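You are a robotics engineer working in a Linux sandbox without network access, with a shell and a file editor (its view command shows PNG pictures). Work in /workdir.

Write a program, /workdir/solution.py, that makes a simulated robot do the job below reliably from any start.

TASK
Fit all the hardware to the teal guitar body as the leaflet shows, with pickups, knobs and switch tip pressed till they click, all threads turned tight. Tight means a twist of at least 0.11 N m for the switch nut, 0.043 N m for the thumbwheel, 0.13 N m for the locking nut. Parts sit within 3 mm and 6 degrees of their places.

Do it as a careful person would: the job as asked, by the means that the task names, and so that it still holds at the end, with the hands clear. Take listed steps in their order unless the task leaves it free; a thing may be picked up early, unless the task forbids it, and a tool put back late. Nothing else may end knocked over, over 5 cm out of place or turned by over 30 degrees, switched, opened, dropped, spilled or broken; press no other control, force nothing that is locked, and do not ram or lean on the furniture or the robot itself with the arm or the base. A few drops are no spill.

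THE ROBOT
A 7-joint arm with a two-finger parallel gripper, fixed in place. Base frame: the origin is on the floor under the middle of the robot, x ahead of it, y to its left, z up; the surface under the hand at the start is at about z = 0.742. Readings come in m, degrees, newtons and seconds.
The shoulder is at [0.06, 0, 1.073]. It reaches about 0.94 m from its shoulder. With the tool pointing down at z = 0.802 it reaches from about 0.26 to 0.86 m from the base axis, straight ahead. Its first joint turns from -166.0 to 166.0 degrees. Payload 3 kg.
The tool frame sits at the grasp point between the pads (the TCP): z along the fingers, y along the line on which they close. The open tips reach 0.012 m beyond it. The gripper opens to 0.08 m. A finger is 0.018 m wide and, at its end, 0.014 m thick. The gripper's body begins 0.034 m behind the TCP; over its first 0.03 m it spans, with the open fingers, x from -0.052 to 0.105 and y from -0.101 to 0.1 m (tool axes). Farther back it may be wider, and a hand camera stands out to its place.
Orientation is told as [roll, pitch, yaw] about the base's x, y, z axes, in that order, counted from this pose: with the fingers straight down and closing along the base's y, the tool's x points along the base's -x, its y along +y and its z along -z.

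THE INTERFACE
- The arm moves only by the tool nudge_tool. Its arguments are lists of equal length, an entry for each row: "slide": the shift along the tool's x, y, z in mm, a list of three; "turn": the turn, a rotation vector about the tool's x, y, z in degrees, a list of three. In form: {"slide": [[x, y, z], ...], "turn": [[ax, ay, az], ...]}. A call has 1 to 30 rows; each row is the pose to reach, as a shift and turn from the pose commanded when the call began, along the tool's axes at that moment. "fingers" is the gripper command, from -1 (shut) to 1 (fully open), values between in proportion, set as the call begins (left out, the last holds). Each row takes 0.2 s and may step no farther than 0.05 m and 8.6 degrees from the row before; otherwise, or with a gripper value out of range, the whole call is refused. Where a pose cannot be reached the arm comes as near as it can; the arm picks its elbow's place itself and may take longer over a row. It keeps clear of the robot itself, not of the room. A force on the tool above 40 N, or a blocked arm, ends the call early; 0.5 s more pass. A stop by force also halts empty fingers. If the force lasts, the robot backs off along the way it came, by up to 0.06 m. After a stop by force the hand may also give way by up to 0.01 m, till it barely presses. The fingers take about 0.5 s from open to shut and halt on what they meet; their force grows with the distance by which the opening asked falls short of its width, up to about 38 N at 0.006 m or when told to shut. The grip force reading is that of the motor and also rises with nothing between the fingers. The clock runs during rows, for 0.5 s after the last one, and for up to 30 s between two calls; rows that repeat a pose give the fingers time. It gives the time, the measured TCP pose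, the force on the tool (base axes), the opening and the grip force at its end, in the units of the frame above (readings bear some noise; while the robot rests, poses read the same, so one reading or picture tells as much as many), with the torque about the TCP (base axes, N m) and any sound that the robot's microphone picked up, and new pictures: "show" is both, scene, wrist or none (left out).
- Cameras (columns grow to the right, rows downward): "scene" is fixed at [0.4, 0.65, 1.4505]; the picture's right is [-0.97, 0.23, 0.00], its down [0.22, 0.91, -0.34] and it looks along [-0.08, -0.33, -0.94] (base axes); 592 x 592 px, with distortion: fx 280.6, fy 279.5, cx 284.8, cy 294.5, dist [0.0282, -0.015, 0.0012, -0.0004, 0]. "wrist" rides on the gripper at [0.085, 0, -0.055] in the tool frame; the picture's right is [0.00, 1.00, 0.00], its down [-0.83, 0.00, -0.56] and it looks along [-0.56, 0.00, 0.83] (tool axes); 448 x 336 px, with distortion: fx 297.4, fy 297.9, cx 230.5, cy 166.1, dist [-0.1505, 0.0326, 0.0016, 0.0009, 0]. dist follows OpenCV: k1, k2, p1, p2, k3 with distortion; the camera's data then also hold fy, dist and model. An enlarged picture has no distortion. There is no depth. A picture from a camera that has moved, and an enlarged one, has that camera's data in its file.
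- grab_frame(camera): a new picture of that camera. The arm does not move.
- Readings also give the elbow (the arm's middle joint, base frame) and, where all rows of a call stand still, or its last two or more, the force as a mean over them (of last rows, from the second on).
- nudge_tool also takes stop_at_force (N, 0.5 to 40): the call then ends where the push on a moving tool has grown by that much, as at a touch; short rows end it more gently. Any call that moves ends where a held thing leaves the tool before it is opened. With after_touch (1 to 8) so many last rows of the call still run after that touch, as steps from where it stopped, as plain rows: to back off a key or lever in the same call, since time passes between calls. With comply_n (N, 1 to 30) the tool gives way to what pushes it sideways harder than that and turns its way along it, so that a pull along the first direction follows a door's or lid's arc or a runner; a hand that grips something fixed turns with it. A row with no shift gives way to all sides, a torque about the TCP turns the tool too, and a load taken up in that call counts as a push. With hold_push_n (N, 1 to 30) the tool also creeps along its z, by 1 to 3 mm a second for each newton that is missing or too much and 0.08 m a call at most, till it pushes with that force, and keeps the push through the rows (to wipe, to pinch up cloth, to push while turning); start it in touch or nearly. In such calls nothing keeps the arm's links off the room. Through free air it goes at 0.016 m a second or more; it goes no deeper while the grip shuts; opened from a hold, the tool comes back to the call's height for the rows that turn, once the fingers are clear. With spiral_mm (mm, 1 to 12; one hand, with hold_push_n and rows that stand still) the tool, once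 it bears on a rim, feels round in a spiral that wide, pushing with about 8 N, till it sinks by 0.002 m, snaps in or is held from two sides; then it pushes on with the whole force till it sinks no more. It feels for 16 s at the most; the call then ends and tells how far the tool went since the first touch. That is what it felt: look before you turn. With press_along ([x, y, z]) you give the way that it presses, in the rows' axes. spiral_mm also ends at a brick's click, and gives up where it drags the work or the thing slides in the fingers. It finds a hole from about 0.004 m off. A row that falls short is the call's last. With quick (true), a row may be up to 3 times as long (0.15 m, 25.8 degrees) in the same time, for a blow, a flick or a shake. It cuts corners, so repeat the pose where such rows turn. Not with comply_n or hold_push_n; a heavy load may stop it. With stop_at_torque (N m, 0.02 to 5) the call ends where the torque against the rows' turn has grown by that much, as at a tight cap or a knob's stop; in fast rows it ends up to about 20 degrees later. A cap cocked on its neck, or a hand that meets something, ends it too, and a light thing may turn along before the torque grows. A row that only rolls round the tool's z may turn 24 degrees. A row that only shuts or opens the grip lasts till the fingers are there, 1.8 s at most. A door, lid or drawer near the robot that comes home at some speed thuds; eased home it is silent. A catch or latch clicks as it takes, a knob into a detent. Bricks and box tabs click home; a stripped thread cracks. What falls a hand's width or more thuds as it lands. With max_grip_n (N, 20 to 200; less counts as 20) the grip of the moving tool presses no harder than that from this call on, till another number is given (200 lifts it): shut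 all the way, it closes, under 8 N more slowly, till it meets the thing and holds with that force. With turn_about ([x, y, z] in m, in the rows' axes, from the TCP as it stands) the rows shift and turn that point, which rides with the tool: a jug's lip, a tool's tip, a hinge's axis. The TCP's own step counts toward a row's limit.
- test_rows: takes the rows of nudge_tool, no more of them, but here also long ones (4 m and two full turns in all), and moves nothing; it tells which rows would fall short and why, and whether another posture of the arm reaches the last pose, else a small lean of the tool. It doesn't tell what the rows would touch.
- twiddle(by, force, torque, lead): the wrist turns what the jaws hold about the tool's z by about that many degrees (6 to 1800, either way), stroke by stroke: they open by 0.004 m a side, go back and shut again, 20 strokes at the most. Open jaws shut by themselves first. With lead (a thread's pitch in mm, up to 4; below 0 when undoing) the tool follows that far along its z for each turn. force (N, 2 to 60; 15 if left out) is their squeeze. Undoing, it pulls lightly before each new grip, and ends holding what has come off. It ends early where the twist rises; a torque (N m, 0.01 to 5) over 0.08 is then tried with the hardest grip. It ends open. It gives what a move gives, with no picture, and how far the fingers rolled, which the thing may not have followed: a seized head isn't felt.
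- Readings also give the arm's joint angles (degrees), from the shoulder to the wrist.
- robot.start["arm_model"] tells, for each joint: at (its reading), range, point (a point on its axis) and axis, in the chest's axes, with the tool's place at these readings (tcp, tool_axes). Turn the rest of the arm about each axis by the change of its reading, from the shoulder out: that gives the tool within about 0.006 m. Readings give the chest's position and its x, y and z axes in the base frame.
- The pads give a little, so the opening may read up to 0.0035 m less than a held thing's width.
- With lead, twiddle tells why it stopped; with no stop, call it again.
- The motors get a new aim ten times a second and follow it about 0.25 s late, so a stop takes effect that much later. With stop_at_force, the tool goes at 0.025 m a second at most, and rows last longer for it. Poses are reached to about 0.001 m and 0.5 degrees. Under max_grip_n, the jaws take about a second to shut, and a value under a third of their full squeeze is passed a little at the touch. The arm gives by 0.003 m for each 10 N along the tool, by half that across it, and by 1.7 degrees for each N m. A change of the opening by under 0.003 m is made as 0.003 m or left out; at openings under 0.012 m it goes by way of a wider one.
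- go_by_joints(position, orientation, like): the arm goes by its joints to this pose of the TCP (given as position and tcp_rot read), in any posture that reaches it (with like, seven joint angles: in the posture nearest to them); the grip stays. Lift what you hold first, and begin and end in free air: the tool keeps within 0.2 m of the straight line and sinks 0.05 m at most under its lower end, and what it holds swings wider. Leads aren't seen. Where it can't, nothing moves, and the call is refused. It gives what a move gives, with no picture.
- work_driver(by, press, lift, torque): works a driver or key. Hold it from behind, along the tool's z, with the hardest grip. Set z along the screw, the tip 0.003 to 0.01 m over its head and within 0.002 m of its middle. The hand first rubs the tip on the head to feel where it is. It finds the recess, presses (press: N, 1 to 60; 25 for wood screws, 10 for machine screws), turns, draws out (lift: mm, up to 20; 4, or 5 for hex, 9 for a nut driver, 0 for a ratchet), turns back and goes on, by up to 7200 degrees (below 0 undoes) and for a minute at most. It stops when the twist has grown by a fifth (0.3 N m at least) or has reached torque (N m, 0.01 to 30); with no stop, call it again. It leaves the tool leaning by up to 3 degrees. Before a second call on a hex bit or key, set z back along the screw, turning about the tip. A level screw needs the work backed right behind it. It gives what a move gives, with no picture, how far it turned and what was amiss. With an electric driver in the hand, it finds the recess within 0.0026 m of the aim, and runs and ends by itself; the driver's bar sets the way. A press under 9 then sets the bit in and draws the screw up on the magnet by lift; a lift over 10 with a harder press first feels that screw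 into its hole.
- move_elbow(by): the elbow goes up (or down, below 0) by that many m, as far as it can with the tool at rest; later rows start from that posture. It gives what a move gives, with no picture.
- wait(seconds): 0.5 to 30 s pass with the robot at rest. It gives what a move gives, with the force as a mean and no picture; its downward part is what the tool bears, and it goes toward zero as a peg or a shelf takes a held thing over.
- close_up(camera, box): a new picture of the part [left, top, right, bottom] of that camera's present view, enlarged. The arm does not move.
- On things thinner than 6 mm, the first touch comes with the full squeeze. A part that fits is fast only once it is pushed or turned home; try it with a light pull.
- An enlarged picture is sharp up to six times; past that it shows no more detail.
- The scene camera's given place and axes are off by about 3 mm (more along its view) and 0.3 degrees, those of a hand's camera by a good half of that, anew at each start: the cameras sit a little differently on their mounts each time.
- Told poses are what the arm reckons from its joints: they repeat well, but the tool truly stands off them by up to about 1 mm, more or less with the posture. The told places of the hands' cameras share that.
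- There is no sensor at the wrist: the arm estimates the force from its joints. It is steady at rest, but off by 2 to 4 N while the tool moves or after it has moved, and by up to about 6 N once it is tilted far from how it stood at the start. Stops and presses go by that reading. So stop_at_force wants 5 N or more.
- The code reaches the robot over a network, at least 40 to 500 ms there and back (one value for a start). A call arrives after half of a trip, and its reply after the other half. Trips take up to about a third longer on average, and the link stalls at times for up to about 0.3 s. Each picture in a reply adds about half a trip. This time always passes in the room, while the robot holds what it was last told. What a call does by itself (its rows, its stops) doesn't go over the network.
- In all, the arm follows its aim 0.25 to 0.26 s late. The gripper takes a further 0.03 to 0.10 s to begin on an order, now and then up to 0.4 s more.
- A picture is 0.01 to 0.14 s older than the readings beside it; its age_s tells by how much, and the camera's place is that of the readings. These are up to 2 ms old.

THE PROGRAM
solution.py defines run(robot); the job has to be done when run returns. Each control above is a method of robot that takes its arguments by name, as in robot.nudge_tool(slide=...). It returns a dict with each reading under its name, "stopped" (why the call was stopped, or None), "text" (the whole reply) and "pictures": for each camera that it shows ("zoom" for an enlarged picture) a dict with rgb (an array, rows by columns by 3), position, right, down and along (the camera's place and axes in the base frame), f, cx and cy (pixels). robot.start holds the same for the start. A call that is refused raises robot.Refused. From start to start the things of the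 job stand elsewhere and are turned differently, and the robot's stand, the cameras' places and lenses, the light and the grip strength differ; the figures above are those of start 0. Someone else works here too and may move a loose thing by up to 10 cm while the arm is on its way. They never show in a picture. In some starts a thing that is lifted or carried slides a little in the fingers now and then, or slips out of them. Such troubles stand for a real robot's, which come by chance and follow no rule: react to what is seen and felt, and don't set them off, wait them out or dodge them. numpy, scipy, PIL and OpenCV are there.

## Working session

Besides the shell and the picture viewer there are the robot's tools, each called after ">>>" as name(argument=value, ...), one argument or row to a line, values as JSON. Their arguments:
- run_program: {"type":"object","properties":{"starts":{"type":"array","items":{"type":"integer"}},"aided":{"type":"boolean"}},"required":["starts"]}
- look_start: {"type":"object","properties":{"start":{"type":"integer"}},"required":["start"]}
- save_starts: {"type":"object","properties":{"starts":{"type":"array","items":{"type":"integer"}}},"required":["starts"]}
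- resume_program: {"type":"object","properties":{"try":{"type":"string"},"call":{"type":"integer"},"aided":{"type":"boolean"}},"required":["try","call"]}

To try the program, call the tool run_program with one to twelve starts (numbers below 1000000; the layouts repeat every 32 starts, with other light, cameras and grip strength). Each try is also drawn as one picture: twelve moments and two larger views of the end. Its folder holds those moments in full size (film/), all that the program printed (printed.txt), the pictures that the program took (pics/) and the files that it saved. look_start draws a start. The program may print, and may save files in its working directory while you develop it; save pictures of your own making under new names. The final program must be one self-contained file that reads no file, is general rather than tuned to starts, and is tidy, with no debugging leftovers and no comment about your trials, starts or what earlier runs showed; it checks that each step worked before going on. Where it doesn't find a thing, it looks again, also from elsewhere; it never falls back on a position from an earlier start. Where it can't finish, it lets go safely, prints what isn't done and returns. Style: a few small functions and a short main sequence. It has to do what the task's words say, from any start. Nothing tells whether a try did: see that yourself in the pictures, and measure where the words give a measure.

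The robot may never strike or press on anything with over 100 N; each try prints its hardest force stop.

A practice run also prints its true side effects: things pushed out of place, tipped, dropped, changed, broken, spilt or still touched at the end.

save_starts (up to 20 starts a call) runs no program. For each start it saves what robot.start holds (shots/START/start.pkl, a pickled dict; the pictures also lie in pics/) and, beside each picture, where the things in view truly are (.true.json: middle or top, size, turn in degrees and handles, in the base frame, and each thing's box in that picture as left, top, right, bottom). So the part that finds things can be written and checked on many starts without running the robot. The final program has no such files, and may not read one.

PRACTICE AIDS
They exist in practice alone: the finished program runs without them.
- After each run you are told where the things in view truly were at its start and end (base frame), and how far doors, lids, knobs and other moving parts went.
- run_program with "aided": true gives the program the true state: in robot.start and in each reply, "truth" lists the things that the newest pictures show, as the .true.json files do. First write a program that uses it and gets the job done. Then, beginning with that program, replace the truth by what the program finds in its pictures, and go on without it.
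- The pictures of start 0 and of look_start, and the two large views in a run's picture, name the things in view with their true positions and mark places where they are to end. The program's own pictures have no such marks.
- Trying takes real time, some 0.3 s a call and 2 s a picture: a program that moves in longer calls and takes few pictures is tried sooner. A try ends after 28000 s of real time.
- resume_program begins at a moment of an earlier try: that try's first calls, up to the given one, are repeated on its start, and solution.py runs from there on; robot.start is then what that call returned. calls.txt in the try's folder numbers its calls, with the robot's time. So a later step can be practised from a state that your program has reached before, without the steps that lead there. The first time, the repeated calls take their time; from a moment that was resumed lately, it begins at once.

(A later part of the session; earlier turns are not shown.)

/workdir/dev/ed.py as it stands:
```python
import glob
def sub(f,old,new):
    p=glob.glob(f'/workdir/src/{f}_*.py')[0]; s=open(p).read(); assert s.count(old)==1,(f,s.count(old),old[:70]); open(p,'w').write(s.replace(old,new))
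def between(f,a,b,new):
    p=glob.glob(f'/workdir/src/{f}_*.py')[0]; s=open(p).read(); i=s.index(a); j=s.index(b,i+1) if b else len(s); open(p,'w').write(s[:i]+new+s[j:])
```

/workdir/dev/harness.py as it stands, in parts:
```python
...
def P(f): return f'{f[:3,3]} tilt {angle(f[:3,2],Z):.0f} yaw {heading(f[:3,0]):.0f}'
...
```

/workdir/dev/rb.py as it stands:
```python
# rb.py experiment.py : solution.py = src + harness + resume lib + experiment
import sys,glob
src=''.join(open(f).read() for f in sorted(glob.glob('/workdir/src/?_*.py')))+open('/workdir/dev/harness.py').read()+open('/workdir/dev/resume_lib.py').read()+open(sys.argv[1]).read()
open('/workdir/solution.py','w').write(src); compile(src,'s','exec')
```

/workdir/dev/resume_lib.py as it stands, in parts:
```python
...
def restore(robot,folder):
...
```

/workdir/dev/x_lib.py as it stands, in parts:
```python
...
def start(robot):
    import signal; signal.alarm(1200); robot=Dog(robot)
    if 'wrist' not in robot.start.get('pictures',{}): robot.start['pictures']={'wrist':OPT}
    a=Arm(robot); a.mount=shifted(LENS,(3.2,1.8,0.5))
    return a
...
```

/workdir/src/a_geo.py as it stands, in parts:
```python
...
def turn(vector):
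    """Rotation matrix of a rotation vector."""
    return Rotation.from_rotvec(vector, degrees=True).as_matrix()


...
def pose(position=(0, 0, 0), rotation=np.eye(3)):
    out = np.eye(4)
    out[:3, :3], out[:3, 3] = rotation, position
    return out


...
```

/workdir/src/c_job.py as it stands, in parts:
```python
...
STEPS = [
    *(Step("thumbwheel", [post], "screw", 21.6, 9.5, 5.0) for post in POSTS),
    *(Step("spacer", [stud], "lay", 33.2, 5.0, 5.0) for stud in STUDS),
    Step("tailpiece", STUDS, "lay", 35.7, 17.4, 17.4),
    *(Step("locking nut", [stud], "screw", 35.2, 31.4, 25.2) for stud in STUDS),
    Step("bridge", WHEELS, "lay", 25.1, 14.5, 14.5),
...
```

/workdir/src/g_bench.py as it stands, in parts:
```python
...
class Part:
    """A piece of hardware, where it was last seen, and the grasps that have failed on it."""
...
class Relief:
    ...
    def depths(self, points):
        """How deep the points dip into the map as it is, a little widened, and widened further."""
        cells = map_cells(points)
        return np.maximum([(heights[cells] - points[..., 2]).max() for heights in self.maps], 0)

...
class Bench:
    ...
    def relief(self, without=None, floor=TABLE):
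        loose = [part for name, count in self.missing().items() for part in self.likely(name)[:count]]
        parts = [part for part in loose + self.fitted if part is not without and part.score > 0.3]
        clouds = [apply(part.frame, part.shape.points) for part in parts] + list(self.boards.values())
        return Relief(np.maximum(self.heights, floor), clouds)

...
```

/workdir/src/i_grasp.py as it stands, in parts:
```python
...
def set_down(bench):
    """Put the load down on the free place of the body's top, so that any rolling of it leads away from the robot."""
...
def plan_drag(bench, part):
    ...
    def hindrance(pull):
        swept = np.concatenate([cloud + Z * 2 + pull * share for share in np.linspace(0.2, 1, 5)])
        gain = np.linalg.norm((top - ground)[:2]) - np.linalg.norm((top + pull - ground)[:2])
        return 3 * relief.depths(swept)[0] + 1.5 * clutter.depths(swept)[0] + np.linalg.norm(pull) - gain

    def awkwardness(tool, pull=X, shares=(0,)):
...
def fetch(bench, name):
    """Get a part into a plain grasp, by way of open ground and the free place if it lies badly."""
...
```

>>> run_program(
  starts=[257,268,126,281,11,54],
  aided=true,
)

```text
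start 257: the program ran to its end; ended at 589 s after 268 calls; force stops 1, the hardest at 40 N; side effects: none; picture: runs/033_start257/film.png
truly, at the start (base frame, m): small pickup ring middle [0.133, 0.583, 0.757], turned 44.0 degrees; large pickup ring middle [0.182, 0.63, 0.757], turned 44.0 degrees; bridge middle [0.552, 0.026, 0.746], turned -157.0 degrees; tailpiece middle [0.622, 0.226, 0.762], turned 45.0 degrees; spacer middle [0.72, 0.31, 0.745], turned 83.0 degrees; spacer middle [0.677, 0.169, 0.745], turned -116.0 degrees; neck pickup middle [0.338, 0.739, 0.758], turned -13.0 degrees; bridge pickup middle [0.232, 0.679, 0.761], turned 44.0 degrees; thumbwheel middle [0.554, 0.226, 0.758], turned -45.0 degrees; locking nut middle [0.753, 0.341, 0.747], turned 138.0 degrees; thumbwheel middle [0.519, 0.191, 0.758], turned -45.0 degrees; locking nut middle [0.621, 0.133, 0.755], turned -128.0 degrees; volume knob middle [0.52, 0.125, 0.755], turned 114.0 degrees; tone knob middle [0.428, 0.052, 0.747], turned 135.0 degrees; volume knob middle [0.59, 0.1, 0.755], turned 17.0 degrees; tone knob middle [0.588, 0.192, 0.755], turned -178.0 degrees
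truly, at the end (base frame, m): small pickup ring middle [0.133, 0.583, 0.757], turned 44.0 degrees; large pickup ring middle [0.182, 0.63, 0.757], turned 44.0 degrees; bridge middle [0.405, 0.324, 0.798], turned 135.0 degrees; tailpiece middle [0.622, 0.226, 0.762], turned 45.0 degrees; spacer middle [0.72, 0.31, 0.745], turned 83.0 degrees; spacer middle [0.677, 0.169, 0.745], turned -116.0 degrees; neck pickup middle [0.338, 0.739, 0.758], turned -13.0 degrees; bridge pickup middle [0.232, 0.679, 0.761], turned 44.0 degrees; thumbwheel middle [0.431, 0.35, 0.789], turned 23.0 degrees; locking nut middle [0.753, 0.341, 0.747], turned 138.0 degrees; thumbwheel middle [0.379, 0.298, 0.789], turned 41.0 degrees; locking nut middle [0.621, 0.133, 0.755], turned -127.0 degrees; volume knob middle [0.52, 0.125, 0.755], turned 114.0 degrees; tone knob middle [0.428, 0.052, 0.747], turned 135.0 degrees; volume knob middle [0.59, 0.1, 0.755], turned 17.0 degrees; tone knob middle [0.588, 0.192, 0.755], turned -178.0 degrees
All the hardware is fitted.
real 729 cpu 75 robot 589 calls 268

start 268: the program ran to its end; ended at 680 s after 306 calls; force stops 0; side effects: none; picture: runs/033_start268/film.png
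truly, at the start (base frame, m): small pickup ring middle [0.051, 0.622, 0.757], turned 47.0 degrees; large pickup ring middle [0.097, 0.671, 0.757], turned 47.0 degrees; bridge middle [0.609, 0.359, 0.754], turned -82.0 degrees; tailpiece middle [0.702, 0.435, 0.747], turned 93.0 degrees; spacer middle [0.677, 0.457, 0.745], turned -12.0 degrees; spacer middle [0.545, 0.163, 0.745], turned -114.0 degrees; neck pickup middle [0.189, 0.769, 0.761], turned 47.0 degrees; bridge pickup middle [0.284, 0.83, 0.753], turned 120.0 degrees; switch tip middle [0.15, 0.717, 0.753], turned -178.0 degrees; thumbwheel middle [0.519, 0.332, 0.758], turned -45.0 degrees; locking nut middle [0.587, 0.264, 0.755], turned -45.0 degrees; thumbwheel middle [0.484, 0.297, 0.758], turned -45.0 degrees; locking nut middle [0.494, 0.245, 0.755], turned 44.0 degrees; volume knob middle [0.452, 0.095, 0.747], turned 145.0 degrees; tone knob middle [0.388, 0.163, 0.747], turned -24.0 degrees; volume knob middle [0.486, 0.153, 0.755], turned -100.0 degrees
truly, at the end (base frame, m): small pickup ring middle [0.051, 0.622, 0.757], turned 47.0 degrees; large pickup ring middle [0.097, 0.671, 0.757], turned 47.0 degrees; bridge middle [0.37, 0.431, 0.798], turned -45.0 degrees; tailpiece middle [0.702, 0.435, 0.747], turned 93.0 degrees; spacer middle [0.545, 0.163, 0.745], turned -114.0 degrees; neck pickup middle [0.189, 0.769, 0.761], turned 47.0 degrees; bridge pickup middle [0.284, 0.83, 0.753], turned 120.0 degrees; switch tip middle [0.15, 0.717, 0.753], turned -178.0 degrees; thumbwheel middle [0.396, 0.457, 0.789], turned -88.0 degrees; locking nut middle [0.587, 0.265, 0.755], turned -45.0 degrees; thumbwheel middle [0.344, 0.405, 0.789], turned 37.0 degrees; locking nut middle [0.494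, 0.246, 0.755], turned 44.0 degrees; volume knob middle [0.452, 0.095, 0.747], turned 145.0 degrees; tone knob middle [0.388, 0.163, 0.747], turned -24.0 degrees; volume knob middle [0.487, 0.153, 0.755], turned -100.0 degrees; tone knob middle [0.429, 0.203, 0.755], turned -139.0 degrees
All the hardware is fitted.
real 838 cpu 118 robot 680 calls 306

start 126: the program ran to its end; ended at 621 s after 264 calls; force stops 0; side effects: none; picture: runs/033_start126/film.png
truly, at the start (base frame, m): small pickup ring middle [0.026, 0.592, 0.757], turned 45.0 degrees; large pickup ring middle [0.074, 0.64, 0.757], turned 45.0 degrees; bridge middle [0.666, 0.284, 0.746], turned 152.0 degrees; tailpiece middle [0.581, 0.199, 0.753], turned 10.0 degrees; spacer middle [0.69, 0.458, 0.745], turned -20.0 degrees; spacer middle [0.556, 0.211, 0.753], turned -98.0 degrees; neck pickup middle [0.094, 0.802, 0.757], turned -129.0 degrees; bridge pickup middle [0.227, 0.806, 0.753], turned 35.0 degrees; thumbwheel middle [0.484, 0.297, 0.758], turned -45.0 degrees; locking nut middle [0.511, 0.252, 0.755], turned -102.0 degrees; thumbwheel middle [0.448, 0.262, 0.758], turned -45.0 degrees; locking nut middle [0.47, 0.194, 0.755], turned -24.0 degrees; volume knob middle [0.506, 0.165, 0.755], turned 96.0 degrees; tone knob middle [0.432, 0.165, 0.755], turned -177.0 degrees; volume knob middle [0.431, 0.095, 0.755], turned -99.0 degrees; tone knob middle [0.48, 0.119, 0.753], turned -67.0 degrees
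truly, at the end (base frame, m): small pickup ring middle [0.026, 0.592, 0.757], turned 45.0 degrees; large pickup ring middle [0.074, 0.64, 0.757], turned 45.0 degrees; bridge middle [0.336, 0.395, 0.798], turned 135.0 degrees; tailpiece middle [0.581, 0.199, 0.753], turned 10.0 degrees; neck pickup middle [0.094, 0.802, 0.757], turned -129.0 degrees; bridge pickup middle [0.227, 0.806, 0.753], turned 35.0 degrees; thumbwheel middle [0.362, 0.421, 0.789], turned 20.0 degrees; locking nut middle [0.511, 0.252, 0.755], turned -102.0 degrees; thumbwheel middle [0.31, 0.369, 0.789], turned 21.0 degrees; locking nut middle [0.47, 0.194, 0.755], turned -24.0 degrees; volume knob middle [0.506, 0.165, 0.755], turned 96.0 degrees; tone knob middle [0.432, 0.165, 0.755], turned -177.0 degrees; volume knob middle [0.431, 0.095, 0.755], turned -99.0 degrees; tone knob middle [0.48, 0.119, 0.753], turned -67.0 degrees; guitar body middle [0.29, 0.443, 0.777], turned -45.0 degrees; leaflet middle [0.462, 0.618, 0.882], turned -45.0 degrees
All the hardware is fitted.
real 797 cpu 74 robot 621 calls 264

start 281: the program ran to its end; ended at 531 s after 261 calls; force stops 0; side effects: none; picture: runs/033_start281/film.png
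truly, at the start (base frame, m): small pickup ring middle [0.238, 0.38, 0.757], turned 45.0 degrees; large pickup ring middle [0.286, 0.428, 0.757], turned 45.0 degrees; switch washer middle [0.17, 0.376, 0.756], turned -45.0 degrees; bridge middle [0.869, 0.169, 0.746], turned -66.0 degrees; tailpiece middle [0.764, 0.085, 0.762], turned 45.0 degrees; spacer middle [0.687, -0.083, 0.753], turned -134.0 degrees; spacer middle [0.834, 0.039, 0.745], turned -130.0 degrees; neck pickup middle [0.324, 0.608, 0.753], turned -69.0 degrees; bridge pickup middle [0.451, 0.651, 0.753], turned 95.0 degrees; switch nut middle [0.206, 0.339, 0.758], turned -45.0 degrees; switch tip middle [0.334, 0.479, 0.753], turned 148.0 degrees; thumbwheel middle [0.696, 0.085, 0.758], turned -45.0 degrees; locking nut middle [0.801, 0.139, 0.755], turned -149.0 degrees; thumbwheel middle [0.66, 0.049, 0.758], turned -45.0 degrees; locking nut middle [0.879, 0.105, 0.747], turned 63.0 degrees; volume knob middle [0.617, -0.132, 0.747], turned 166.0 degrees
truly, at the end (base frame, m): small pickup ring middle [0.238, 0.38, 0.757], turned 45.0 degrees; large pickup ring middle [0.286, 0.428, 0.757], turned 45.0 degrees; switch washer middle [0.17, 0.376, 0.756], turned -45.0 degrees; bridge middle [0.547, 0.183, 0.798], turned 135.0 degrees; tailpiece middle [0.75, 0.076, 0.762], turned 46.0 degrees; spacer middle [0.834, 0.039, 0.745], turned -130.0 degrees; neck pickup middle [0.324, 0.608, 0.753], turned -69.0 degrees; bridge pickup middle [0.451, 0.651, 0.753], turned 95.0 degrees; switch nut middle [0.206, 0.339, 0.758], turned -45.0 degrees; switch tip middle [0.334, 0.479, 0.753], turned 148.0 degrees; thumbwheel middle [0.521, 0.157, 0.789], turned -45.0 degrees; locking nut middle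 [0.787, 0.13, 0.755], turned -149.0 degrees; thumbwheel middle [0.573, 0.209, 0.789], turned -112.0 degrees; locking nut middle [0.879, 0.105, 0.747], turned 63.0 degrees; volume knob middle [0.612, -0.136, 0.747], turned 161.0 degrees; tone knob middle [0.612, -0.071, 0.755], turned 18.0 degrees
All the hardware is fitted.
real 688 cpu 83 robot 531 calls 261

start 11: the program ran to its end; ended at 336 s after 185 calls; force stops 0; side effects: none; picture: runs/033_start11/film.png
truly, at the start (base frame, m): small pickup ring middle [0.016, 0.588, 0.757], turned 45.0 degrees; large pickup ring middle [0.064, 0.636, 0.757], turned 45.0 degrees; bridge middle [0.645, 0.269, 0.752], turned 44.0 degrees; tailpiece middle [0.666, 0.379, 0.747], turned -11.0 degrees; spacer middle [0.585, 0.33, 0.753], turned -49.0 degrees; spacer middle [0.703, 0.348, 0.745], turned 51.0 degrees; neck pickup middle [0.132, 0.768, 0.761], turned -147.0 degrees; bridge pickup middle [0.081, 0.715, 0.761], turned 24.0 degrees; switch tip middle [0.181, 0.699, 0.753], turned -87.0 degrees; thumbwheel middle [0.484, 0.297, 0.758], turned -45.0 degrees; locking nut middle [0.501, 0.256, 0.755], turned -33.0 degrees; thumbwheel middle [0.448, 0.262, 0.758], turned -45.0 degrees; locking nut middle [0.452, 0.085, 0.751], turned 10.0 degrees; volume knob middle [0.598, 0.253, 0.755], turned 54.0 degrees; tone knob middle [0.557, 0.291, 0.755], turned 177.0 degrees; volume knob middle [0.388, 0.136, 0.755], turned -98.0 degrees
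truly, at the end (base frame, m): small pickup ring middle [0.016, 0.588, 0.757], turned 45.0 degrees; large pickup ring middle [0.064, 0.636, 0.757], turned 45.0 degrees; bridge middle [0.645, 0.269, 0.752], turned 44.0 degrees; tailpiece middle [0.666, 0.379, 0.747], turned -11.0 degrees; spacer middle [0.585, 0.33, 0.753], turned -49.0 degrees; spacer middle [0.703, 0.348, 0.745], turned 51.0 degrees; neck pickup middle [0.132, 0.768, 0.761], turned -147.0 degrees; bridge pickup middle [0.299, 0.432, 0.781], turned -45.0 degrees; switch tip middle [0.182, 0.699, 0.753], turned 6.0 degrees; thumbwheel middle [0.484, 0.297, 0.758], turned -45.0 degrees; locking nut middle [0.501, 0.256, 0.755], turned -33.0 degrees; thumbwheel middle [0.448, 0.262, 0.758], turned -45.0 degrees; locking nut middle [0.452, 0.085, 0.751], turned 10.0 degrees; volume knob middle [0.598, 0.253, 0.755], turned 54.0 degrees; tone knob middle [0.557, 0.291, 0.755], turned 177.0 degrees; volume knob middle [0.388, 0.136, 0.755], turned -98.0 degrees
All the hardware is fitted.
real 505 cpu 97 robot 336 calls 185

start 54: the program ran to its end; ended at 300 s after 170 calls; force stops 0; side effects: none; picture: runs/033_start54/film.png
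truly, at the start (base frame, m): small pickup ring middle [0.052, 0.625, 0.757], turned 45.0 degrees; large pickup ring middle [0.1, 0.673, 0.757], turned 45.0 degrees; switch washer middle [-0.016, 0.622, 0.756], turned -45.0 degrees; bridge middle [0.68, 0.433, 0.746], turned 37.0 degrees; tailpiece middle [0.652, 0.329, 0.755], turned -36.0 degrees; spacer middle [0.543, 0.266, 0.753], turned 77.0 degrees; spacer middle [0.435, 0.141, 0.745], turned -74.0 degrees; neck pickup middle [0.297, 0.848, 0.753], turned -19.0 degrees; bridge pickup middle [0.168, 0.829, 0.761], turned 120.0 degrees; thumbwheel middle [0.519, 0.332, 0.758], turned -45.0 degrees; locking nut middle [0.376, 0.169, 0.747], turned 110.0 degrees; thumbwheel middle [0.484, 0.297, 0.758], turned -45.0 degrees; locking nut middle [0.544, 0.195, 0.755], turned -119.0 degrees; volume knob middle [0.459, 0.247, 0.755], turned -45.0 degrees; tone knob middle [0.419, 0.207, 0.755], turned -45.0 degrees; volume knob middle [0.484, 0.121, 0.753], turned -141.0 degrees
truly, at the end (base frame, m): small pickup ring middle [0.052, 0.625, 0.757], turned 45.0 degrees; large pickup ring middle [0.1, 0.673, 0.757], turned 45.0 degrees; switch washer middle [-0.016, 0.622, 0.756], turned -45.0 degrees; bridge middle [0.68, 0.433, 0.746], turned 37.0 degrees; tailpiece middle [0.652, 0.329, 0.755], turned -36.0 degrees; spacer middle [0.543, 0.266, 0.753], turned 77.0 degrees; neck pickup middle [0.271, 0.531, 0.781], turned 135.0 degrees; bridge pickup middle [0.166, 0.828, 0.761], turned 121.0 degrees; switch tip middle [0.205, 0.742, 0.753], turned 159.0 degrees; thumbwheel middle [0.519, 0.332, 0.758], turned -45.0 degrees; locking nut middle [0.376, 0.169, 0.747], turned 110.0 degrees; thumbwheel middle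 [0.484, 0.297, 0.758], turned -45.0 degrees; locking nut middle [0.544, 0.195, 0.755], turned -119.0 degrees; volume knob middle [0.459, 0.247, 0.755], turned -45.0 degrees; tone knob middle [0.419, 0.207, 0.755], turned -45.0 degrees; volume knob middle [0.484, 0.121, 0.753], turned -141.0 degrees
All the hardware is fitted.
real 433 cpu 85 robot 300 calls 170
```

```bash
cd /workdir/dev; for s in 257 268 126 281 11 54; do echo == $s; f=../runs/033_start$s/log.txt; n=$(grep -n -E "==== (bridge|neck)" $f | head -1 | cut -d: -f1); sed -n "$n,\$p" $f | grep -v -E "measure_seat|unwind|survey|plan_" | sed -E 's/\[[0-9., ]+\] \[/[/' | cut -c1-175; done; grep -n -B6 -A6 -E "stop (a|the|f)" ../runs/033_start257/log.txt | cut -c1-200
```

```text
== 257
   450  197  assemble ==== bridge (66, 37, 0)
   480  214   inspect -> bridge True score 0.47 [ 380.7 -107.6  -36.8] tilt 90 yaw -75 [bridge err [-0.7 -0.1  0.5] tilt 90 yaw -112]
   489  217   stop touch at [ 382.1 -107.9  -25.8]
   496  223   pick -> True shut 12.5 w 12.5 part at [ 379.2 -107.7   -3.5] tilt 99 yaw -11
   496  223   set_down 
   500  226    measure_load -> [-0.9 -0.2 11. ] axis [-87.4   0.1   0. ] was [-0.1 -0.  11. ] w 12.5 [bridge err [ 1.1 -0.5 -0.6] tilt 86 yaw -83]
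   505  228    stop touch at [  71.7 -100.8   17.9]
   520  237   inspect -> bridge True score 0.35 [  71.2 -100.6    6.9] tilt 90 yaw 34 [bridge err [ 0.3 -0.1  0.2] tilt 90 yaw 90]
   520  237   topple [ 0.  1. -0.]
   520  237    touch_down [ 71.3 -85.2  22.9] lean 20 yaw 90 depths [0. 0. 0.] reach -67
   534  240     stop touch at [ 71.5 -84.4  23.9]
   535  241    touch_down -> True
   556  251   inspect -> bridge True score 0.51 [ 71.4 -96.1   7.1] tilt 1 yaw 89 [bridge err [-0.2 -0.6  0.4] tilt 0 yaw -91]
   568  256   pick -> True shut 12.2 w 12.2 part at [ 71.7 -96.2  42.2] tilt 1 yaw 89
   571  258   measure_load -> [ 0.2 -0.1  8.1] axis [ 0.7 -0.4  0. ] was [0.1 0.  8.1] w 12.2 [bridge err [-0.1  0.1 -0.6] tilt 1 yaw -180]
   577  261   lower -> True w 12.2 part at [66.9 -0.9 15.5] tilt 0 yaw -0 place [66.5 -1.7  1.3] aim [0. 0.]
   585  267   inspect -> bridge True score 0.62 [66.5 -1.8 15.2] tilt 0 yaw -0 [bridge err [ 0.  -0.4  0.5] tilt 0 yaw -180]
   585  267   finish -> True
   585  267  assemble -> cpu 75 real 728
== 268
   462  202  assemble ==== bridge (66, 37, 0)
   488  216   inspect -> bridge True score 0.40 [285.6 118.5 -28.3] tilt 87 yaw 171 [bridge err [-0.5 -0.2  0.4] tilt 90 yaw -43]
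   499  219   stop touch at [286.1 118.7 -14.1]
   502  221   stop touch at [286.1 118.7 -14.1]
   507  225   pick -> True shut 8.6 w 8.6 part at [285.5 117.9   5.8] tilt 86 yaw 170
   507  225   set_down 
   510  226    heard thud
   510  226    stop stopped in row 6: the held thing left the tool; the commanded pose is  at [243.3  73.2  85.5]
   511  227    travel -> MISSED [  71.8 -100.    50.9] at [243.2  73.4  85.4] joints [22.6, 26.3, 13.6, 115.6, -5.2, 38.8, -13.9]
   574  253   inspect -> bridge True score 0.50 [239.6 100.  -28.1] tilt 90 yaw 30 [bridge err [ 0.2 -0.2  0.6] tilt 90 yaw 1]
   584  256   stop touch at [239.6 100.2 -15.3]
   587  258   stop touch at [239.6 100.1 -15.4]
   592  262   pick -> True shut 9.3 w 9.3 part at [239.3  99.8   6.6] tilt 90 yaw 55
   592  262   set_down 
   596  264    measure_load -> [ 0.1  0.  12.8] axis [-90.   0.   0.] was [ 0.1  0.  12.8] w 9.1 [bridge err [0.5 0.7 1.2] tilt 105 yaw -91]
   600  266    stop touch at [ 71.8 -99.5  22.7]
   617  275   inspect -> bridge True score 0.45 [ 71.7 -98.1   7.8] tilt 91 yaw -84 [bridge err [ 0.1 -0.1  0.4] tilt 90 yaw -90]
   617  275   topple [ 0.  1. -0.]
   617  275    touch_down [ 71.7 -82.9  23.9] lean 20 yaw 90 depths [0. 0. 0.] reach -77
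   633  279     stop touch at [ 71.8 -82.1  24.1]
   634  280    touch_down -> True
   648  288   inspect -> bridge True score 0.46 [ 70.9 -93.1   7.3] tilt 1 yaw 90 [bridge err [ 0.1  0.1 -0. ] tilt 0 yaw 90]
   657  293   pick -> True shut 12.5 w 12.5 part at [ 70.8 -93.3  41.9] tilt 1 yaw 89
   660  295   measure_load -> [ 0.1 -0.1  7.2] axis [-1.1 -0.4  0. ] was [-0.2  0.   7.4] w 12.5 [bridge err [ 0.5 -0.7  0.3] tilt 2 yaw 1]
   666  298   lower -> True w 12.5 part at [67.3 -0.1 15.8] tilt 0 yaw -0 place [67.6 -0.8  1.7] aim [0. 0.]
   676  305   inspect -> bridge True score 0.53 [66.9 -0.6 15.8] tilt 1 yaw -0 [bridge err [ 0.1 -0.1  0.4] tilt 0 yaw 0]
   676  305   finish -> True
   676  305  assemble -> cpu 118 real 836
== 126
   492  199  assemble ==== bridge (66, 37, 0)
   518  214   inspect -> bridge True score 0.41 [379.5 155.5 -37.8] tilt 89 yaw 49 [bridge err [0.1 1.2 0.2] tilt 90 yaw -163]
   537  221   pick -> True shut 12.6 w 12.6 part at [380.1 155.4  -3. ] tilt 89 yaw 50
   537  221   set_down 
   545  224    measure_load -> [-0.4 -0.2  9.5] axis [-90.7  -0.2  -0. ] was [-0.4  0.   9.3] w 12.6 [bridge err [ 0.4  0.7 -0.8] tilt 90 yaw 82]
   550  226    stop touch at [ 71.5 -99.5  15.9]
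   565  235   inspect -> bridge True score 0.47 [ 71.1 -96.3   6.2] tilt 91 yaw -85 [bridge err [-0.8  0.5  0.2] tilt 90 yaw 90]
   565  235   topple [ 0.  1. -0.]
   565  235    touch_down [ 71.2 -81.1  22.3] lean 20 yaw 90 depths [0. 0. 0.] reach -68
   580  240     stop touch at [ 71.4 -80.9  22.9]
   581  241    touch_down -> True
   591  247   inspect -> bridge True score 0.56 [ 71.7 -91.2   6.4] tilt 1 yaw 90 [bridge err [-0.8  0.6  0.4] tilt 0 yaw -90]
   600  252   pick -> True shut 12.6 w 12.6 part at [ 71.6 -91.2  41. ] tilt 1 yaw 90
   603  254   measure_load -> [-0.  -0.   7.2] axis [-0.4 -0.1  0. ] was [-0.1  0.   8.5] w 12.6 [bridge err [0.1 0.2 0.4] tilt 1 yaw -180]
   608  257   lower -> True w 12.6 part at [67.  -0.6 14.5] tilt 0 yaw -0 place [67.5 -0.4  0.6] aim [0. 0.]
   617  263   inspect -> bridge True score 0.64 [67.2 -0.4 14.3] tilt 0 yaw -0 [bridge err [-0.4  0.2  0.3] tilt 0 yaw -180]
   617  263   finish -> True
   617  263  assemble -> cpu 74 real 795
== 281
   398  198  assemble ==== bridge (66, 37, 0)
   422  212   inspect -> bridge True score 0.44 [305.3 215.7 -37.4] tilt 1 yaw 158 [bridge err [0.7 0.3 0.5] tilt 0 yaw -21]
   422  212   drag [305.3 215.7 -37.4] tilt 1 yaw 158
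   422  212    touch_down [343.5 188.1 -16.7] lean 20 yaw 230 depths [0. 0. 0.] reach -23
   448  216     stop touch at [343.5 188.8 -16.7]
   449  217    touch_down -> True
   456  222   drag -> [316.2 175.1 -37.4] tilt 1 yaw 158
   466  226   inspect -> bridge True score 0.48 [314.8 174.7 -37.3] tilt 1 yaw 146 [bridge err [0.4 0.3 0.7] tilt 0 yaw -34]
   480  232   pick -> True shut 12.3 w 12.3 part at [311.6 179.   -2.5] tilt 1 yaw 122
   480  232   set_down 
   488  235    measure_load -> [14.2  0.   6.5] axis [-2.7  7.3  0. ] was [11.9 -0.   6.4] w 12.3 [bridge err [-0.2 -0.4 -0.3] tilt 1 yaw 150]
   492  237    stop touch at [  65.8 -111.5   15.1]
   503  244   inspect -> bridge True score 0.45 [ 72.5 -99.2   6.8] tilt 1 yaw 150 [bridge err [0.5 0.2 0.7] tilt 0 yaw 150]
   513  249   pick -> True shut 12.3 w 12.3 part at [ 72.8 -99.   41.7] tilt 1 yaw 150
   514  251   measure_load -> [-0.8 -0.   8.1] axis [-2.  -0.5  0. ] was [-0.2 -0.   7.6] w 12.3 [bridge err [ 0.1  1.5 -0.7] tilt 1 yaw 180]
   519  254   lower -> True w 12.3 part at [67.3 -0.8 14.9] tilt 0 yaw 180 place [67.  -1.4  0.7] aim [0. 0.]
   527  260   inspect -> bridge True score 0.63 [67.1 -1.6 14.4] tilt 0 yaw -0 [bridge err [0.6 0.2 0.4] tilt 0 yaw 180]
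   527  260   finish -> True
   527  260  assemble -> cpu 83 real 686
== 11
   142   93  assemble ==== bridge pickup (15.3, 0, 0)
   174  102   inspect -> bridge pickup True score 0.72 [-339.   46.  -23.] tilt 0 yaw 69 [bridge pickup err [ 0.  -0.1 -0. ] tilt 0 yaw 69]
   184  107   pick -> True shut 34.4 w 34.4 part at [-339.5   45.2   11.8] tilt 0 yaw 69
   189  110   measure_load -> [ 0.  -0.1 21.3] axis [-0.1 -0.   0. ] was [-0. -0. 17.] w 34.0 [bridge pickup err [ 0.1 -0.2 -0.3] tilt 0 yaw 0]
   189  110   lower -> False w 34.0 part at [16.1  0.7 23.7] tilt 0 yaw -0 place [15.3  0.1 -0.1] aim [0. 0.]
   189  110   set_down 
   194  112    measure_load -> [ 0.1 -0.1 21.3] axis [-0. -0.  0.] was [ 0.  -0.1 21.3] w 34.0 [bridge pickup err [ 0.   0.5 -0.3] tilt 0 yaw 90]
   198  114    stop touch at [ 72.  -99.8  34.1]
   214  125   inspect -> bridge pickup True score 0.77 [  71.7 -100.    12.6] tilt 0 yaw 90 [bridge pickup err [-0.1  0.2 -0.4] tilt 0 yaw 90]
   223  130   stop stopped in row 3: the held thing left the tool; the commanded pose is  at [ 71.1 -99.6  64.8]
   224  131   pick -> False shut 34.4 w 0.0 empty
   294  160   inspect -> bridge pickup True score 0.77 [ 71.  -93.3  12.9] tilt 0 yaw 87 [bridge pickup err [-0.1  0.6 -0.1] tilt 0 yaw 87]
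   302  166   pick -> True shut 34.4 w 34.4 part at [ 71.8 -94.2  47.7] tilt 0 yaw 88
   306  168   measure_load -> [ 0.7 -0.  16.9] axis [-0.1 -0.6  0. ] was [ 0.8 -0.  16.8] w 34.4 [bridge pickup err [ 0.2  0.8 -0.2] tilt 0 yaw 0]
   312  171   stop touch at [14.7  1.  15.2]
   314  172   lower -> True w 34.4 part at [14.8  0.2 -1.7] tilt 0 yaw 0 place [15.3  0.1 -0.1] aim [0. 0.]
   315  173   stop touch at [14.8  1.  15.2]
   319  175   heard snap
   319  175   stop touch at [15.2  0.8 14. ]
   322  177   stop touch at [15.2  0.8 14. ]
   323  178   press -> None tool [15.2  0.8 14. ] w 34.4 part at [15.3  0.  -2.9] tilt 0 yaw 0
   332  184   inspect -> bridge pickup True score 0.58 [15.2 -0.1 -2.7] tilt 0 yaw 0 [bridge pickup err [-0.  -0.3  0.3] tilt 0 yaw 0]
   332  184   finish -> True
   332  184  assemble -> cpu 97 real 503
== 54
   136  100  assemble ==== neck pickup (-74.7, 0, 0)
   170  110   inspect -> neck pickup True score 0.47 [-281.6  242.1  -29.4] tilt 0 yaw 26 [neck pickup err [-0.1  0.1  0.4] tilt 0 yaw 26]
   170  110   drag [-281.6  242.1  -29.4] tilt 0 yaw 26
   170  110    touch_down [-321.5  217.2   -1.7] lean 40 yaw 120 depths [53.3 59.8 72.8] reach -5
   194  113     stop touch at [-322.7  217.2   -1.4]
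   195  114    touch_down -> True
   202  119   drag -> [-312.4  210.8  -29.4] tilt 0 yaw 26
   214  124   inspect -> neck pickup True score 0.49 [-306.2  217.1  -29.6] tilt 0 yaw 23 [neck pickup err [ 0.1 -0.1  0.2] tilt 0 yaw 23]
   228  129   pick -> True shut 29.3 w 29.3 part at [-297.3  217.1    5.6] tilt 0 yaw -2
   228  129   set_down 
   234  132    measure_load -> [-21.9   1.   32.5] axis [-0.2 32.7  0. ] was [-16.    0.   28.3] w 29.3 [neck pickup err [ 0.7  1.  -0.2] tilt 0 yaw 95]
   238  134    stop touch at [107.9 -98.8  29.7]
   254  143   inspect -> neck pickup True score 0.48 [  71.9 -100.8   14.1] tilt 0 yaw 94 [neck pickup err [ 0.1 -0.4 -0.2] tilt 0 yaw 94]
   266  148   pick -> True shut 29.5 w 29.5 part at [  71.7 -101.3   49.4] tilt 0 yaw 94
   268  150   measure_load -> [ 1.1 -0.  16.7] axis [0.  0.5 0. ] was [ 0.4 -0.  16.9] w 29.5 [neck pickup err [-0.1 -0.7  0.3] tilt 1 yaw -180]
   274  153   stop touch at [-75.9   0.6  16.5]
   275  154   lower -> True w 29.5 part at [-75.8  -0.2  -0.1] tilt 0 yaw 180 place [-75.3   0.2   0.5] aim [0. 0.]
   276  155   stop touch at [-75.9   0.6  16.5]
   280  157   heard snap
   280  157   stop touch at [-75.7   0.7  15.2]
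   282  159   stop touch at [-75.6   0.6  15.2]
   283  160   press -> None tool [-75.6   0.6  15.2] w 29.5 part at [-75.5  -0.2  -1.4] tilt 0 yaw 180
   291  166   inspect -> neck pickup True score 0.47 [-75.2  -0.2  -1.5] tilt 0 yaw -0 [neck pickup err [ 0.2 -0.   0.2] tilt 0 yaw -180]
   291  166   finish -> True
   291  166  assemble -> cpu 85 real 421
```

```bash
cd /workdir/dev; grep -l plan_drag *.py; grep -n -v -E "inspect|measure|plan_|stop touch|twiddle|unwind|survey" ../runs/033_start257/log.txt | cut -c1-200 | head -50; grep -h -A1 -E " drag \[" ../runs/0{23,26,32}_start*/log.txt | grep -v "^--" | paste - - | cut -c1-170
```

```text
harness.py
t31.py
1:     0    0  /workdir/runs/033_start257 2
2:     0    0  steps [0, 1, 7]
3:     0    0  find_body 
4:     7    3   calibrate -> [ 2.5  0.7 -3.5] [0.72]
5:    14    7  find_body -> [359.1 372.1 783.3] tilt 0 yaw -45 support 0.55 cast [ 1.  1. -7.] shoulder [  52.7 -474.6  289.6]
6:    20   11  find_leaflet -> [  4.8 171.7 -38. ] yaw 0.7 support 0.61
16:   155   96  assemble ==== thumbwheel (66, 37, 0)
20:   199  109   pick -> True shut 16.7 w 16.7 part at [241.5  34.5  10.5] tilt 0 yaw 7
23:   210  115   lower -> True w 16.7 part at [66.3 36.4 10.5] tilt 0 yaw 71 place [66.2 36.7  1.3] aim [0. 0.]
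24:   211  116   screw from 9.5
26:   297  141   screw -> True
28:   308  147   finish -> True
29:   308  147  assemble -> cpu 64 real 451
30:   308  147  assemble ==== thumbwheel (66, -37, 0)
34:   334  160   pick -> True shut 17.6 w 17.6 part at [242.  -15.3   9.8] tilt 1 yaw 1
36:   343  165   stop stopped in row 10: the force on the tool passed its limit at 40 N (the at [ 66.1 -37.5  19.5]
37:   345  166   lower -> True w 17.6 part at [ 66.2 -37.8  10.4] tilt 0 yaw 86 place [ 66.5 -37.8   1.3] aim [0. 0.]
38:   346  167   screw from 9.5
40:   442  192   screw -> True
42:   450  197   finish -> True
43:   450  197  assemble -> cpu 66 real 612
44:   450  197  assemble ==== bridge (66, 37, 0)
51:   496  223   pick -> True shut 12.5 w 12.5 part at [ 379.2 -107.7   -3.5] tilt 99 yaw -11
52:   496  223   set_down 
56:   520  237   topple [ 0.  1. -0.]
57:   520  237    touch_down [ 71.3 -85.2  22.9] lean 20 yaw 90 depths [0. 0. 0.] reach -67
59:   535  241    touch_down -> True
63:   568  256   pick -> True shut 12.2 w 12.2 part at [ 71.7 -96.2  42.2] tilt 1 yaw 89
65:   577  261   lower -> True w 12.2 part at [66.9 -0.9 15.5] tilt 0 yaw -0 place [66.5 -1.7  1.3] aim [0. 0.]
67:   585  267   finish -> True
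68:   585  267  assemble -> cpu 75 real 728
  1478  648   drag [-275.3  189.4  -38.2] tilt 90 yaw -77	  1478  648    plan_drag -> cost 35 pull [-18.1 -67.6   0. ]
   474  229   drag [251.7 263.5 -38.3] tilt 0 yaw 11	   474  229    plan_drag -> cost 56 pull [ 67.6 -18.1   0. ]
   506  228   drag [247.  258.2 -38.6] tilt 0 yaw -18	   506  228    plan_drag -> cost 90 pull [45.  0.  0.]
   476  207   drag [273.3 294.  -38.4] tilt 0 yaw 25	   476  207    plan_drag -> cost 63 pull [ 49.5 -49.5   0. ]
   814  361   drag [260.2 268.1 -36.6] tilt 1 yaw 3	   814  361    plan_drag -> cost 65 pull [45.  0.  0.]
  1192  608   drag [-281.   274.8  -31.1] tilt 1 yaw 122	  1192  608    plan_drag -> cost 108 pull [-49.5 -49.5   0. ]
   496  247   drag [248.1 264.9 -38.9] tilt 0 yaw -26	   496  247    plan_drag -> cost 45 pull [ 39.  -22.5   0. ]
  1505  748   drag [-248.3  205.1  -38.5] tilt 90 yaw 82	  1505  748    plan_drag -> cost 14 pull [-22.5 -39.    0. ]
  2037  891   drag [ 77.8 -87.5   5.8] tilt 90 yaw -104	  2037  891    plan_drag -> cost 80 pull [-39.   22.5   0. ]
   471  239   drag [249.1 289.1 -38.8] tilt 0 yaw -8	   471  239    plan_drag -> cost 59 pull [ 43.5 -11.6   0. ]
   518  256   drag [290.8 278.2 -38.6] tilt 0 yaw -17	   518  256    plan_drag -> cost 16 pull [ 22.5 -39.    0. ]
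  1168  569   drag [-355.4  265.2  -30.5] tilt 0 yaw 83	  1168  569    plan_drag -> cost 20 pull [ 11.6 -43.5   0. ]
  1601  712   drag [-370.4  -84.5  -39. ] tilt 90 yaw 156	  1601  712    plan_drag -> cost 34 pull [ 0. 45.  0.]
   476  205   drag [264.6 237.9 -38.7] tilt 0 yaw 144	   476  205    plan_drag -> cost 52 pull [ 35.  -60.6   0. ]
  1555  707   drag [-397.9   28.8  -38.9] tilt 90 yaw 146	  1555  707    plan_drag -> cost 17 pull [22.5 39.   0. ]
  1704  770   drag [-396.1   32.9  -38.9] tilt 90 yaw 144	  1704  770    plan_drag -> cost 43 pull [67.6 18.1  0. ]
   838  401   drag [305.4 215.8 -37.4] tilt 1 yaw 158	   838  401    plan_drag -> cost 72 pull [ -0. -70.   0.]
```

```bash
cd /workdir/dev; cat > p61.py <<'E'
from ed import *
sub('i','''        swept = np.concatenate([cloud + Z * 2 + pull * share for share in np.linspace(0.2, 1, 5)])
        gain = np.linalg.norm((top - ground)[:2]) - np.linalg.norm((top + pull - ground)[:2])
        return 3 * relief.depths(swept)[0] + 1.5 * clutter.depths(swept)[0] + np.linalg.norm(pull) - gain
''','''        stages = np.array([cloud + Z * 2 + pull * share for share in np.linspace(0.2, 1, 5)])
        blocked = sum(relief.depths(stage)[0] for stage in stages) + clutter.depths(stages)[0]
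        gain = np.linalg.norm((top - ground)[:2]) - np.linalg.norm((top + pull - ground)[:2])
        return 1.5 * blocked + np.linalg.norm(pull) - gain
''')
E
python3 p61.py; cat > e7.py <<'E'
FOLDER='032_start257'
def experiment(b):
    name='bridge'; n=7
    if abs(b.arm.robot.r.start['time_s']-1178)<8: 
        name,n='neck pickup',9
        b.__dict__.update(restore(b.arm.robot.r,'026_start230').__dict__); H['bench']=b
        guess=pose((71.4,-100.7,15.2),turn(X*90)@turn(Z*90))
    else: guess=pose((74.2,-103.6,5.9),turn(X*150)@turn(Z*90))
    for s in STEPS[:n]:
        b.fitted.append(Part(s.name,pose(np.mean([q.spot for q in s.seats],0)+Z*s.home),1))
    b.loose=[Part(name,guess,.5)]
    p=fetch(b,name); print('fetched',P(p.frame)); set_down(b)
E
python3 rb.py e7.py
```

```text
(no output)
```

>>> resume_program(
  try="032_start257",
  call=515,
  aided=true,
)

```text
start 257: the program ran to its end; ended at 1443 s after 121 calls; force stops 0; side effects: none; picture: runs/034_start257/film.png
truly, at the start (base frame, m): small pickup ring middle [0.133, 0.583, 0.757], turned 44.0 degrees; large pickup ring middle [0.182, 0.63, 0.757], turned 44.0 degrees; bridge middle [0.552, 0.026, 0.746], turned -157.0 degrees; tailpiece middle [0.622, 0.226, 0.762], turned 45.0 degrees; spacer middle [0.72, 0.31, 0.745], turned 83.0 degrees; spacer middle [0.677, 0.169, 0.745], turned -116.0 degrees; neck pickup middle [0.338, 0.739, 0.758], turned -13.0 degrees; bridge pickup middle [0.232, 0.679, 0.761], turned 44.0 degrees; thumbwheel middle [0.554, 0.226, 0.758], turned -45.0 degrees; locking nut middle [0.753, 0.341, 0.747], turned 138.0 degrees; thumbwheel middle [0.519, 0.191, 0.758], turned -45.0 degrees; locking nut middle [0.621, 0.133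, 0.755], turned -128.0 degrees; volume knob middle [0.52, 0.125, 0.755], turned 114.0 degrees; tone knob middle [0.428, 0.052, 0.747], turned 135.0 degrees; volume knob middle [0.59, 0.1, 0.755], turned 17.0 degrees; tone knob middle [0.588, 0.192, 0.755], turned -178.0 degrees
truly, at the end (base frame, m): small pickup ring middle [0.133, 0.583, 0.757], turned 44.0 degrees; large pickup ring middle [0.182, 0.63, 0.757], turned 44.0 degrees; bridge middle [0.339, 0.249, 0.79], turned -150.0 degrees; tailpiece middle [0.438, 0.29, 0.801], turned 134.0 degrees; spacer middle [0.409, 0.261, 0.789], turned -43.0 degrees; thumbwheel middle [0.43, 0.35, 0.789], turned -112.0 degrees; locking nut middle [0.409, 0.261, 0.809], turned -8.0 degrees; thumbwheel middle [0.377, 0.298, 0.789], turned -128.0 degrees; locking nut middle [0.467, 0.318, 0.809], turned -156.0 degrees; volume knob middle [0.519, 0.126, 0.755], turned 115.0 degrees; tone knob middle [0.428, 0.052, 0.747], turned 135.0 degrees; volume knob middle [0.589, 0.101, 0.755], turned 17.0 degrees; tone knob middle [0.587, 0.193, 0.755], turned -177.0 degrees; guitar body middle [0.358, 0.373, 0.777], turned -46.0 degrees; parts board middle [0.562, 0.169, 0.749], turned -44.0 degrees; leaflet middle [0.539, 0.547, 0.882], turned -44.0 degrees
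fetched [ 0.3  0.  10.4] tilt 180 yaw 90
```

>>> resume_program(
  try="026_start230",
  call=546,
  aided=true,
)

```text
start 230: the program ran to its end; ended at 1237 s after 28 calls; force stops 0; side effects: none; picture: runs/035_start230/film.png
truly, at the start (base frame, m): small pickup ring middle [0.493, 0.375, 0.757], turned 4.0 degrees; large pickup ring middle [0.56, 0.38, 0.757], turned 4.0 degrees; bridge middle [0.697, -0.23, 0.761], turned 0.0 degrees; tailpiece middle [0.58, -0.286, 0.758], turned -90.0 degrees; spacer middle [0.572, -0.312, 0.745], turned -155.0 degrees; spacer middle [0.603, -0.218, 0.753], turned -63.0 degrees; neck pickup middle [0.731, 0.353, 0.76], turned -82.0 degrees; bridge pickup middle [0.738, 0.413, 0.759], turned 99.0 degrees; switch nut middle [0.442, 0.366, 0.758], turned -86.0 degrees; switch tip middle [0.69, 0.455, 0.753], turned -42.0 degrees; thumbwheel middle [0.602, -0.182, 0.758], turned -90.0 degrees; locking nut middle [0.78, -0.232, 0.747], turned -65.0 degrees; thumbwheel middle [0.552, -0.182, 0.758], turned -90.0 degrees; locking nut middle [0.404, -0.216, 0.747], turned 93.0 degrees; volume knob middle [0.499, -0.2, 0.755], turned -90.0 degrees; tone knob middle [0.384, -0.266, 0.747], turned -16.0 degrees
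truly, at the end (base frame, m): small pickup ring middle [0.492, 0.375, 0.757], turned 4.0 degrees; bridge middle [0.566, -0.007, 0.798], turned 90.0 degrees; tailpiece middle [0.566, -0.056, 0.801], turned 90.0 degrees; spacer middle [0.525, -0.056, 0.789], turned -69.0 degrees; neck pickup middle [0.467, -0.012, 0.797], turned 0.0 degrees; bridge pickup middle [0.566, 0.044, 0.781], turned -90.0 degrees; thumbwheel middle [0.529, -0.007, 0.789], turned -20.0 degrees; locking nut middle [0.607, -0.056, 0.809], turned -119.0 degrees; thumbwheel middle [0.603, -0.007, 0.789], turned -31.0 degrees; locking nut middle [0.525, -0.056, 0.809], turned -169.0 degrees; volume knob middle [0.499, -0.2, 0.755], turned -90.0 degrees; tone knob middle [0.384, -0.266, 0.747], turned -16.0 degrees; volume knob middle [0.455, -0.294, 0.755], turned -104.0 degrees; tone knob middle [0.453, -0.239, 0.755], turned -144.0 degrees; guitar body middle [0.567, 0.06, 0.777], turned -90.0 degrees; parts board middle [0.567, -0.23, 0.749], turned -90.0 degrees
fetched [-0.1 -0.  16.7] tilt 180 yaw 90
```

```bash
cd /workdir/runs; for d in 034* 035*; do echo == $d; sed -E 's/\[[0-9., ]+\] \[/[/' $d/log.txt | cut -c1-180 | head -60; done
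```

```text
== 034_start257
  1211    6  inspect -> bridge True score 0.57 [  74.1 -103.6    5.9] tilt 150 yaw -89 [bridge err [-0.4  0.3 -0.7] tilt 148 yaw 91]
  1211    6  topple [-0.  1.  0.]
  1211    6   touch_down [ 73.9 -89.7  20.3] lean 0 yaw 91 depths [0. 0. 0.] reach -9
  1220    9    stop touch at [ 73.8 -88.8  22.6]
  1222   10   touch_down -> True
  1238   18  inspect -> bridge True score 0.55 [  74.5 -107.3    6. ] tilt 149 yaw -89 [bridge err [-0.  -0.6 -0.5] tilt 148 yaw 90]
  1238   18  topple [-0.  1.  0.]
  1238   18   touch_down [ 74.4 -93.4  20.3] lean 0 yaw 90 depths [0. 0. 0.] reach -7
  1251   21    stop touch at [ 74.6 -92.7  23. ]
  1252   22   touch_down -> True
  1272   31  unwind [85.2, 12.7, -41.6, 128.3, 12.9, 42.9, -9.4] [41.3, 9.6, 2.7, 128.5, -1.0, 41.9, 0.6]
  1279   34  inspect -> bridge True score 0.41 [  74.3 -106.8    6.8] tilt 90 yaw -2 [bridge err [-0.2 -0.1  0.2] tilt 90 yaw 91]
  1279   34  topple [-0.  1.  0.]
  1279   34   touch_down [ 74.2 -91.5  22.9] lean 20 yaw 90 depths [0. 0. 0.] reach -66
  1292   37    stop touch at [ 74.2 -91.2  23.6]
  1293   38   touch_down -> True
  1307   45  inspect -> bridge True score 0.51 [  74.7 -101.4    6.4] tilt 5 yaw 90 [bridge err [ 0.3 -0.4 -0.2] tilt 0 yaw -90]
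  1307   45  plan_grasp -> cost 16 lean 4 yaw 0 open 20 [-0.  0.  8.] axis [-9.  0.  0.] depths [0. 0. 0.] reach -16
  1315   50  pick -> True shut 12.3 w 12.3 part at [  74.2 -101.3   41.5] tilt 4 yaw 91
  1315   50  set_down 
  1321   52   measure_load -> [-1.8 -0.1  8.2] axis [-0.9 -0.3  0. ] was [-0.3 -0.   8.7] w 12.3 [bridge err [-0.6  0.1 -0.3] tilt 3 yaw 90]
  1325   54   stop touch at [  74.7 -100.5   14.6]
  1335   59  unwind [9.4, 11.6, 35.0, 128.3, -10.4, 42.5, 7.6] [40.2, 9.6, 3.7, 128.5, -0.5, 41.8, 0.1]
  1344   63  inspect -> bridge True score 0.52 [  73.3 -100.2    6.4] tilt 5 yaw -90 [bridge err [-0.4  0.1 -0.1] tilt 0 yaw 90]
  1344   63  plan_grasp -> cost 16 lean 4 yaw 180 open 20 [-0.  0.  8.] axis [9. 0. 0.] depths [0. 0. 0.] reach -15
  1357   69  pick -> True shut 12.2 w 12.2 part at [  73.3 -100.4   40.6] tilt 4 yaw -90
  1357   69  set_down 
  1358   71   measure_load -> [-0.4 -0.1  7.8] axis [3.  0.1 0. ] was [0.5 0.  8.2] w 12.2 [bridge err [-0.9 -0.3 -0.4] tilt 1 yaw 90]
  1363   73   stop touch at [ 73.2 -99.8  14.5]
  1375   81  inspect -> bridge True score 0.51 [  73.6 -100.5    6.3] tilt 4 yaw 90 [bridge err [-0.2 -0.1 -0.3] tilt 0 yaw 90]
  1375   81  plan_grasp -> cost 15 lean 5 yaw 180 open 20 [-0.  0.  8.] axis [9. 0. 0.] depths [0. 0. 0.] reach -20
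  1383   84  unwind [-7.0, 15.0, 51.3, 128.2, -16.8, 43.2, 12.0] [41.8, 9.6, 2.2, 128.5, -0.5, 41.8, 0.5]
  1390   87  stop touch at [ 73.4 -99.1  15.5]
  1397   93  pick -> True shut 12.0 w 12.0 part at [  73.6 -100.6   40.2] tilt 5 yaw 90
  1397   93  set_down 
  1398   95   measure_load -> [-0.8 -0.1  9. ] axis [5.1 0.2 0. ] was [0.2 0.  9.3] w 12.0 [bridge err [-0.3 -0.2 -0.1] tilt 3 yaw 90]
  1402   97   stop touch at [ 72.9 -98.8  16.2]
  1415  105  inspect -> bridge True score 0.50 [ 72.6 -99.7   6.3] tilt 7 yaw 89 [bridge err [ 0.3  0.6 -0.3] tilt 0 yaw 89]
  1415  105  plan_grasp -> cost 5 lean 7 yaw -1 open 20 [-0.   0.   9.2] axis [0. 0. 0.] depths [0. 0. 0.] reach -18
  1422  108  stop touch at [  72.8 -101.7   16.5]
  1424  110  stop touch at [  73.  -101.6   16.4]
  1428  113  pick -> True shut 12.0 w 12.0 part at [  73.2 -100.8   40.9] tilt 7 yaw 89
  1428  113  set_down 
  1435  116   measure_load -> [-1. -0. 10.] axis [ 2.5 -0.7  0. ] was [ 0.3  0.  10.4] w 12.0 [bridge err [-0.9  0.3 -1. ] tilt 4 yaw -105]
  1439  118   stop touch at [  73.3 -100.2   16.2]
== 035_start230
  1188    6  inspect -> neck pickup True score 0.40 [  71.4 -100.8   15.1] tilt 90 yaw -139 [neck pickup err [-0.4 -0.9 -1.1] tilt 90 yaw -179]
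  1188    6  topple [-0.  1.  0.]
  1188    6   touch_down [ 71.1 -79.   39.8] lean 20 yaw 91 depths [0. 0. 0.] reach -78
  1198    9    stop touch at [ 71.  -78.7  40.5]
  1199   10   touch_down -> True
  1210   16  inspect -> neck pickup True score 0.47 [ 71.9 -83.   14.1] tilt 0 yaw 91 [neck pickup err [ 0.1 -0.2 -0.1] tilt 0 yaw -89]
  1210   16  plan_grasp -> cost 2 lean 0 yaw 1 open 37 [ 0.  0. 17.] axis [0. 0. 0.] depths [0. 0. 0.] reach -16
  1223   21  pick -> True shut 29.3 w 29.3 part at [ 71.7 -83.7  48.8] tilt 0 yaw 91
  1223   21  set_down 
  1228   23   measure_load -> [-0.1 -0.1 16.7] axis [ 0.6 -0.3  0. ] was [-0.1 -0.  16.7] w 29.3 [neck pickup err [ 0.1 -0.6 -0.2] tilt 1 yaw 90]
  1232   25   stop touch at [ 72.2 -99.9  30.8]
```

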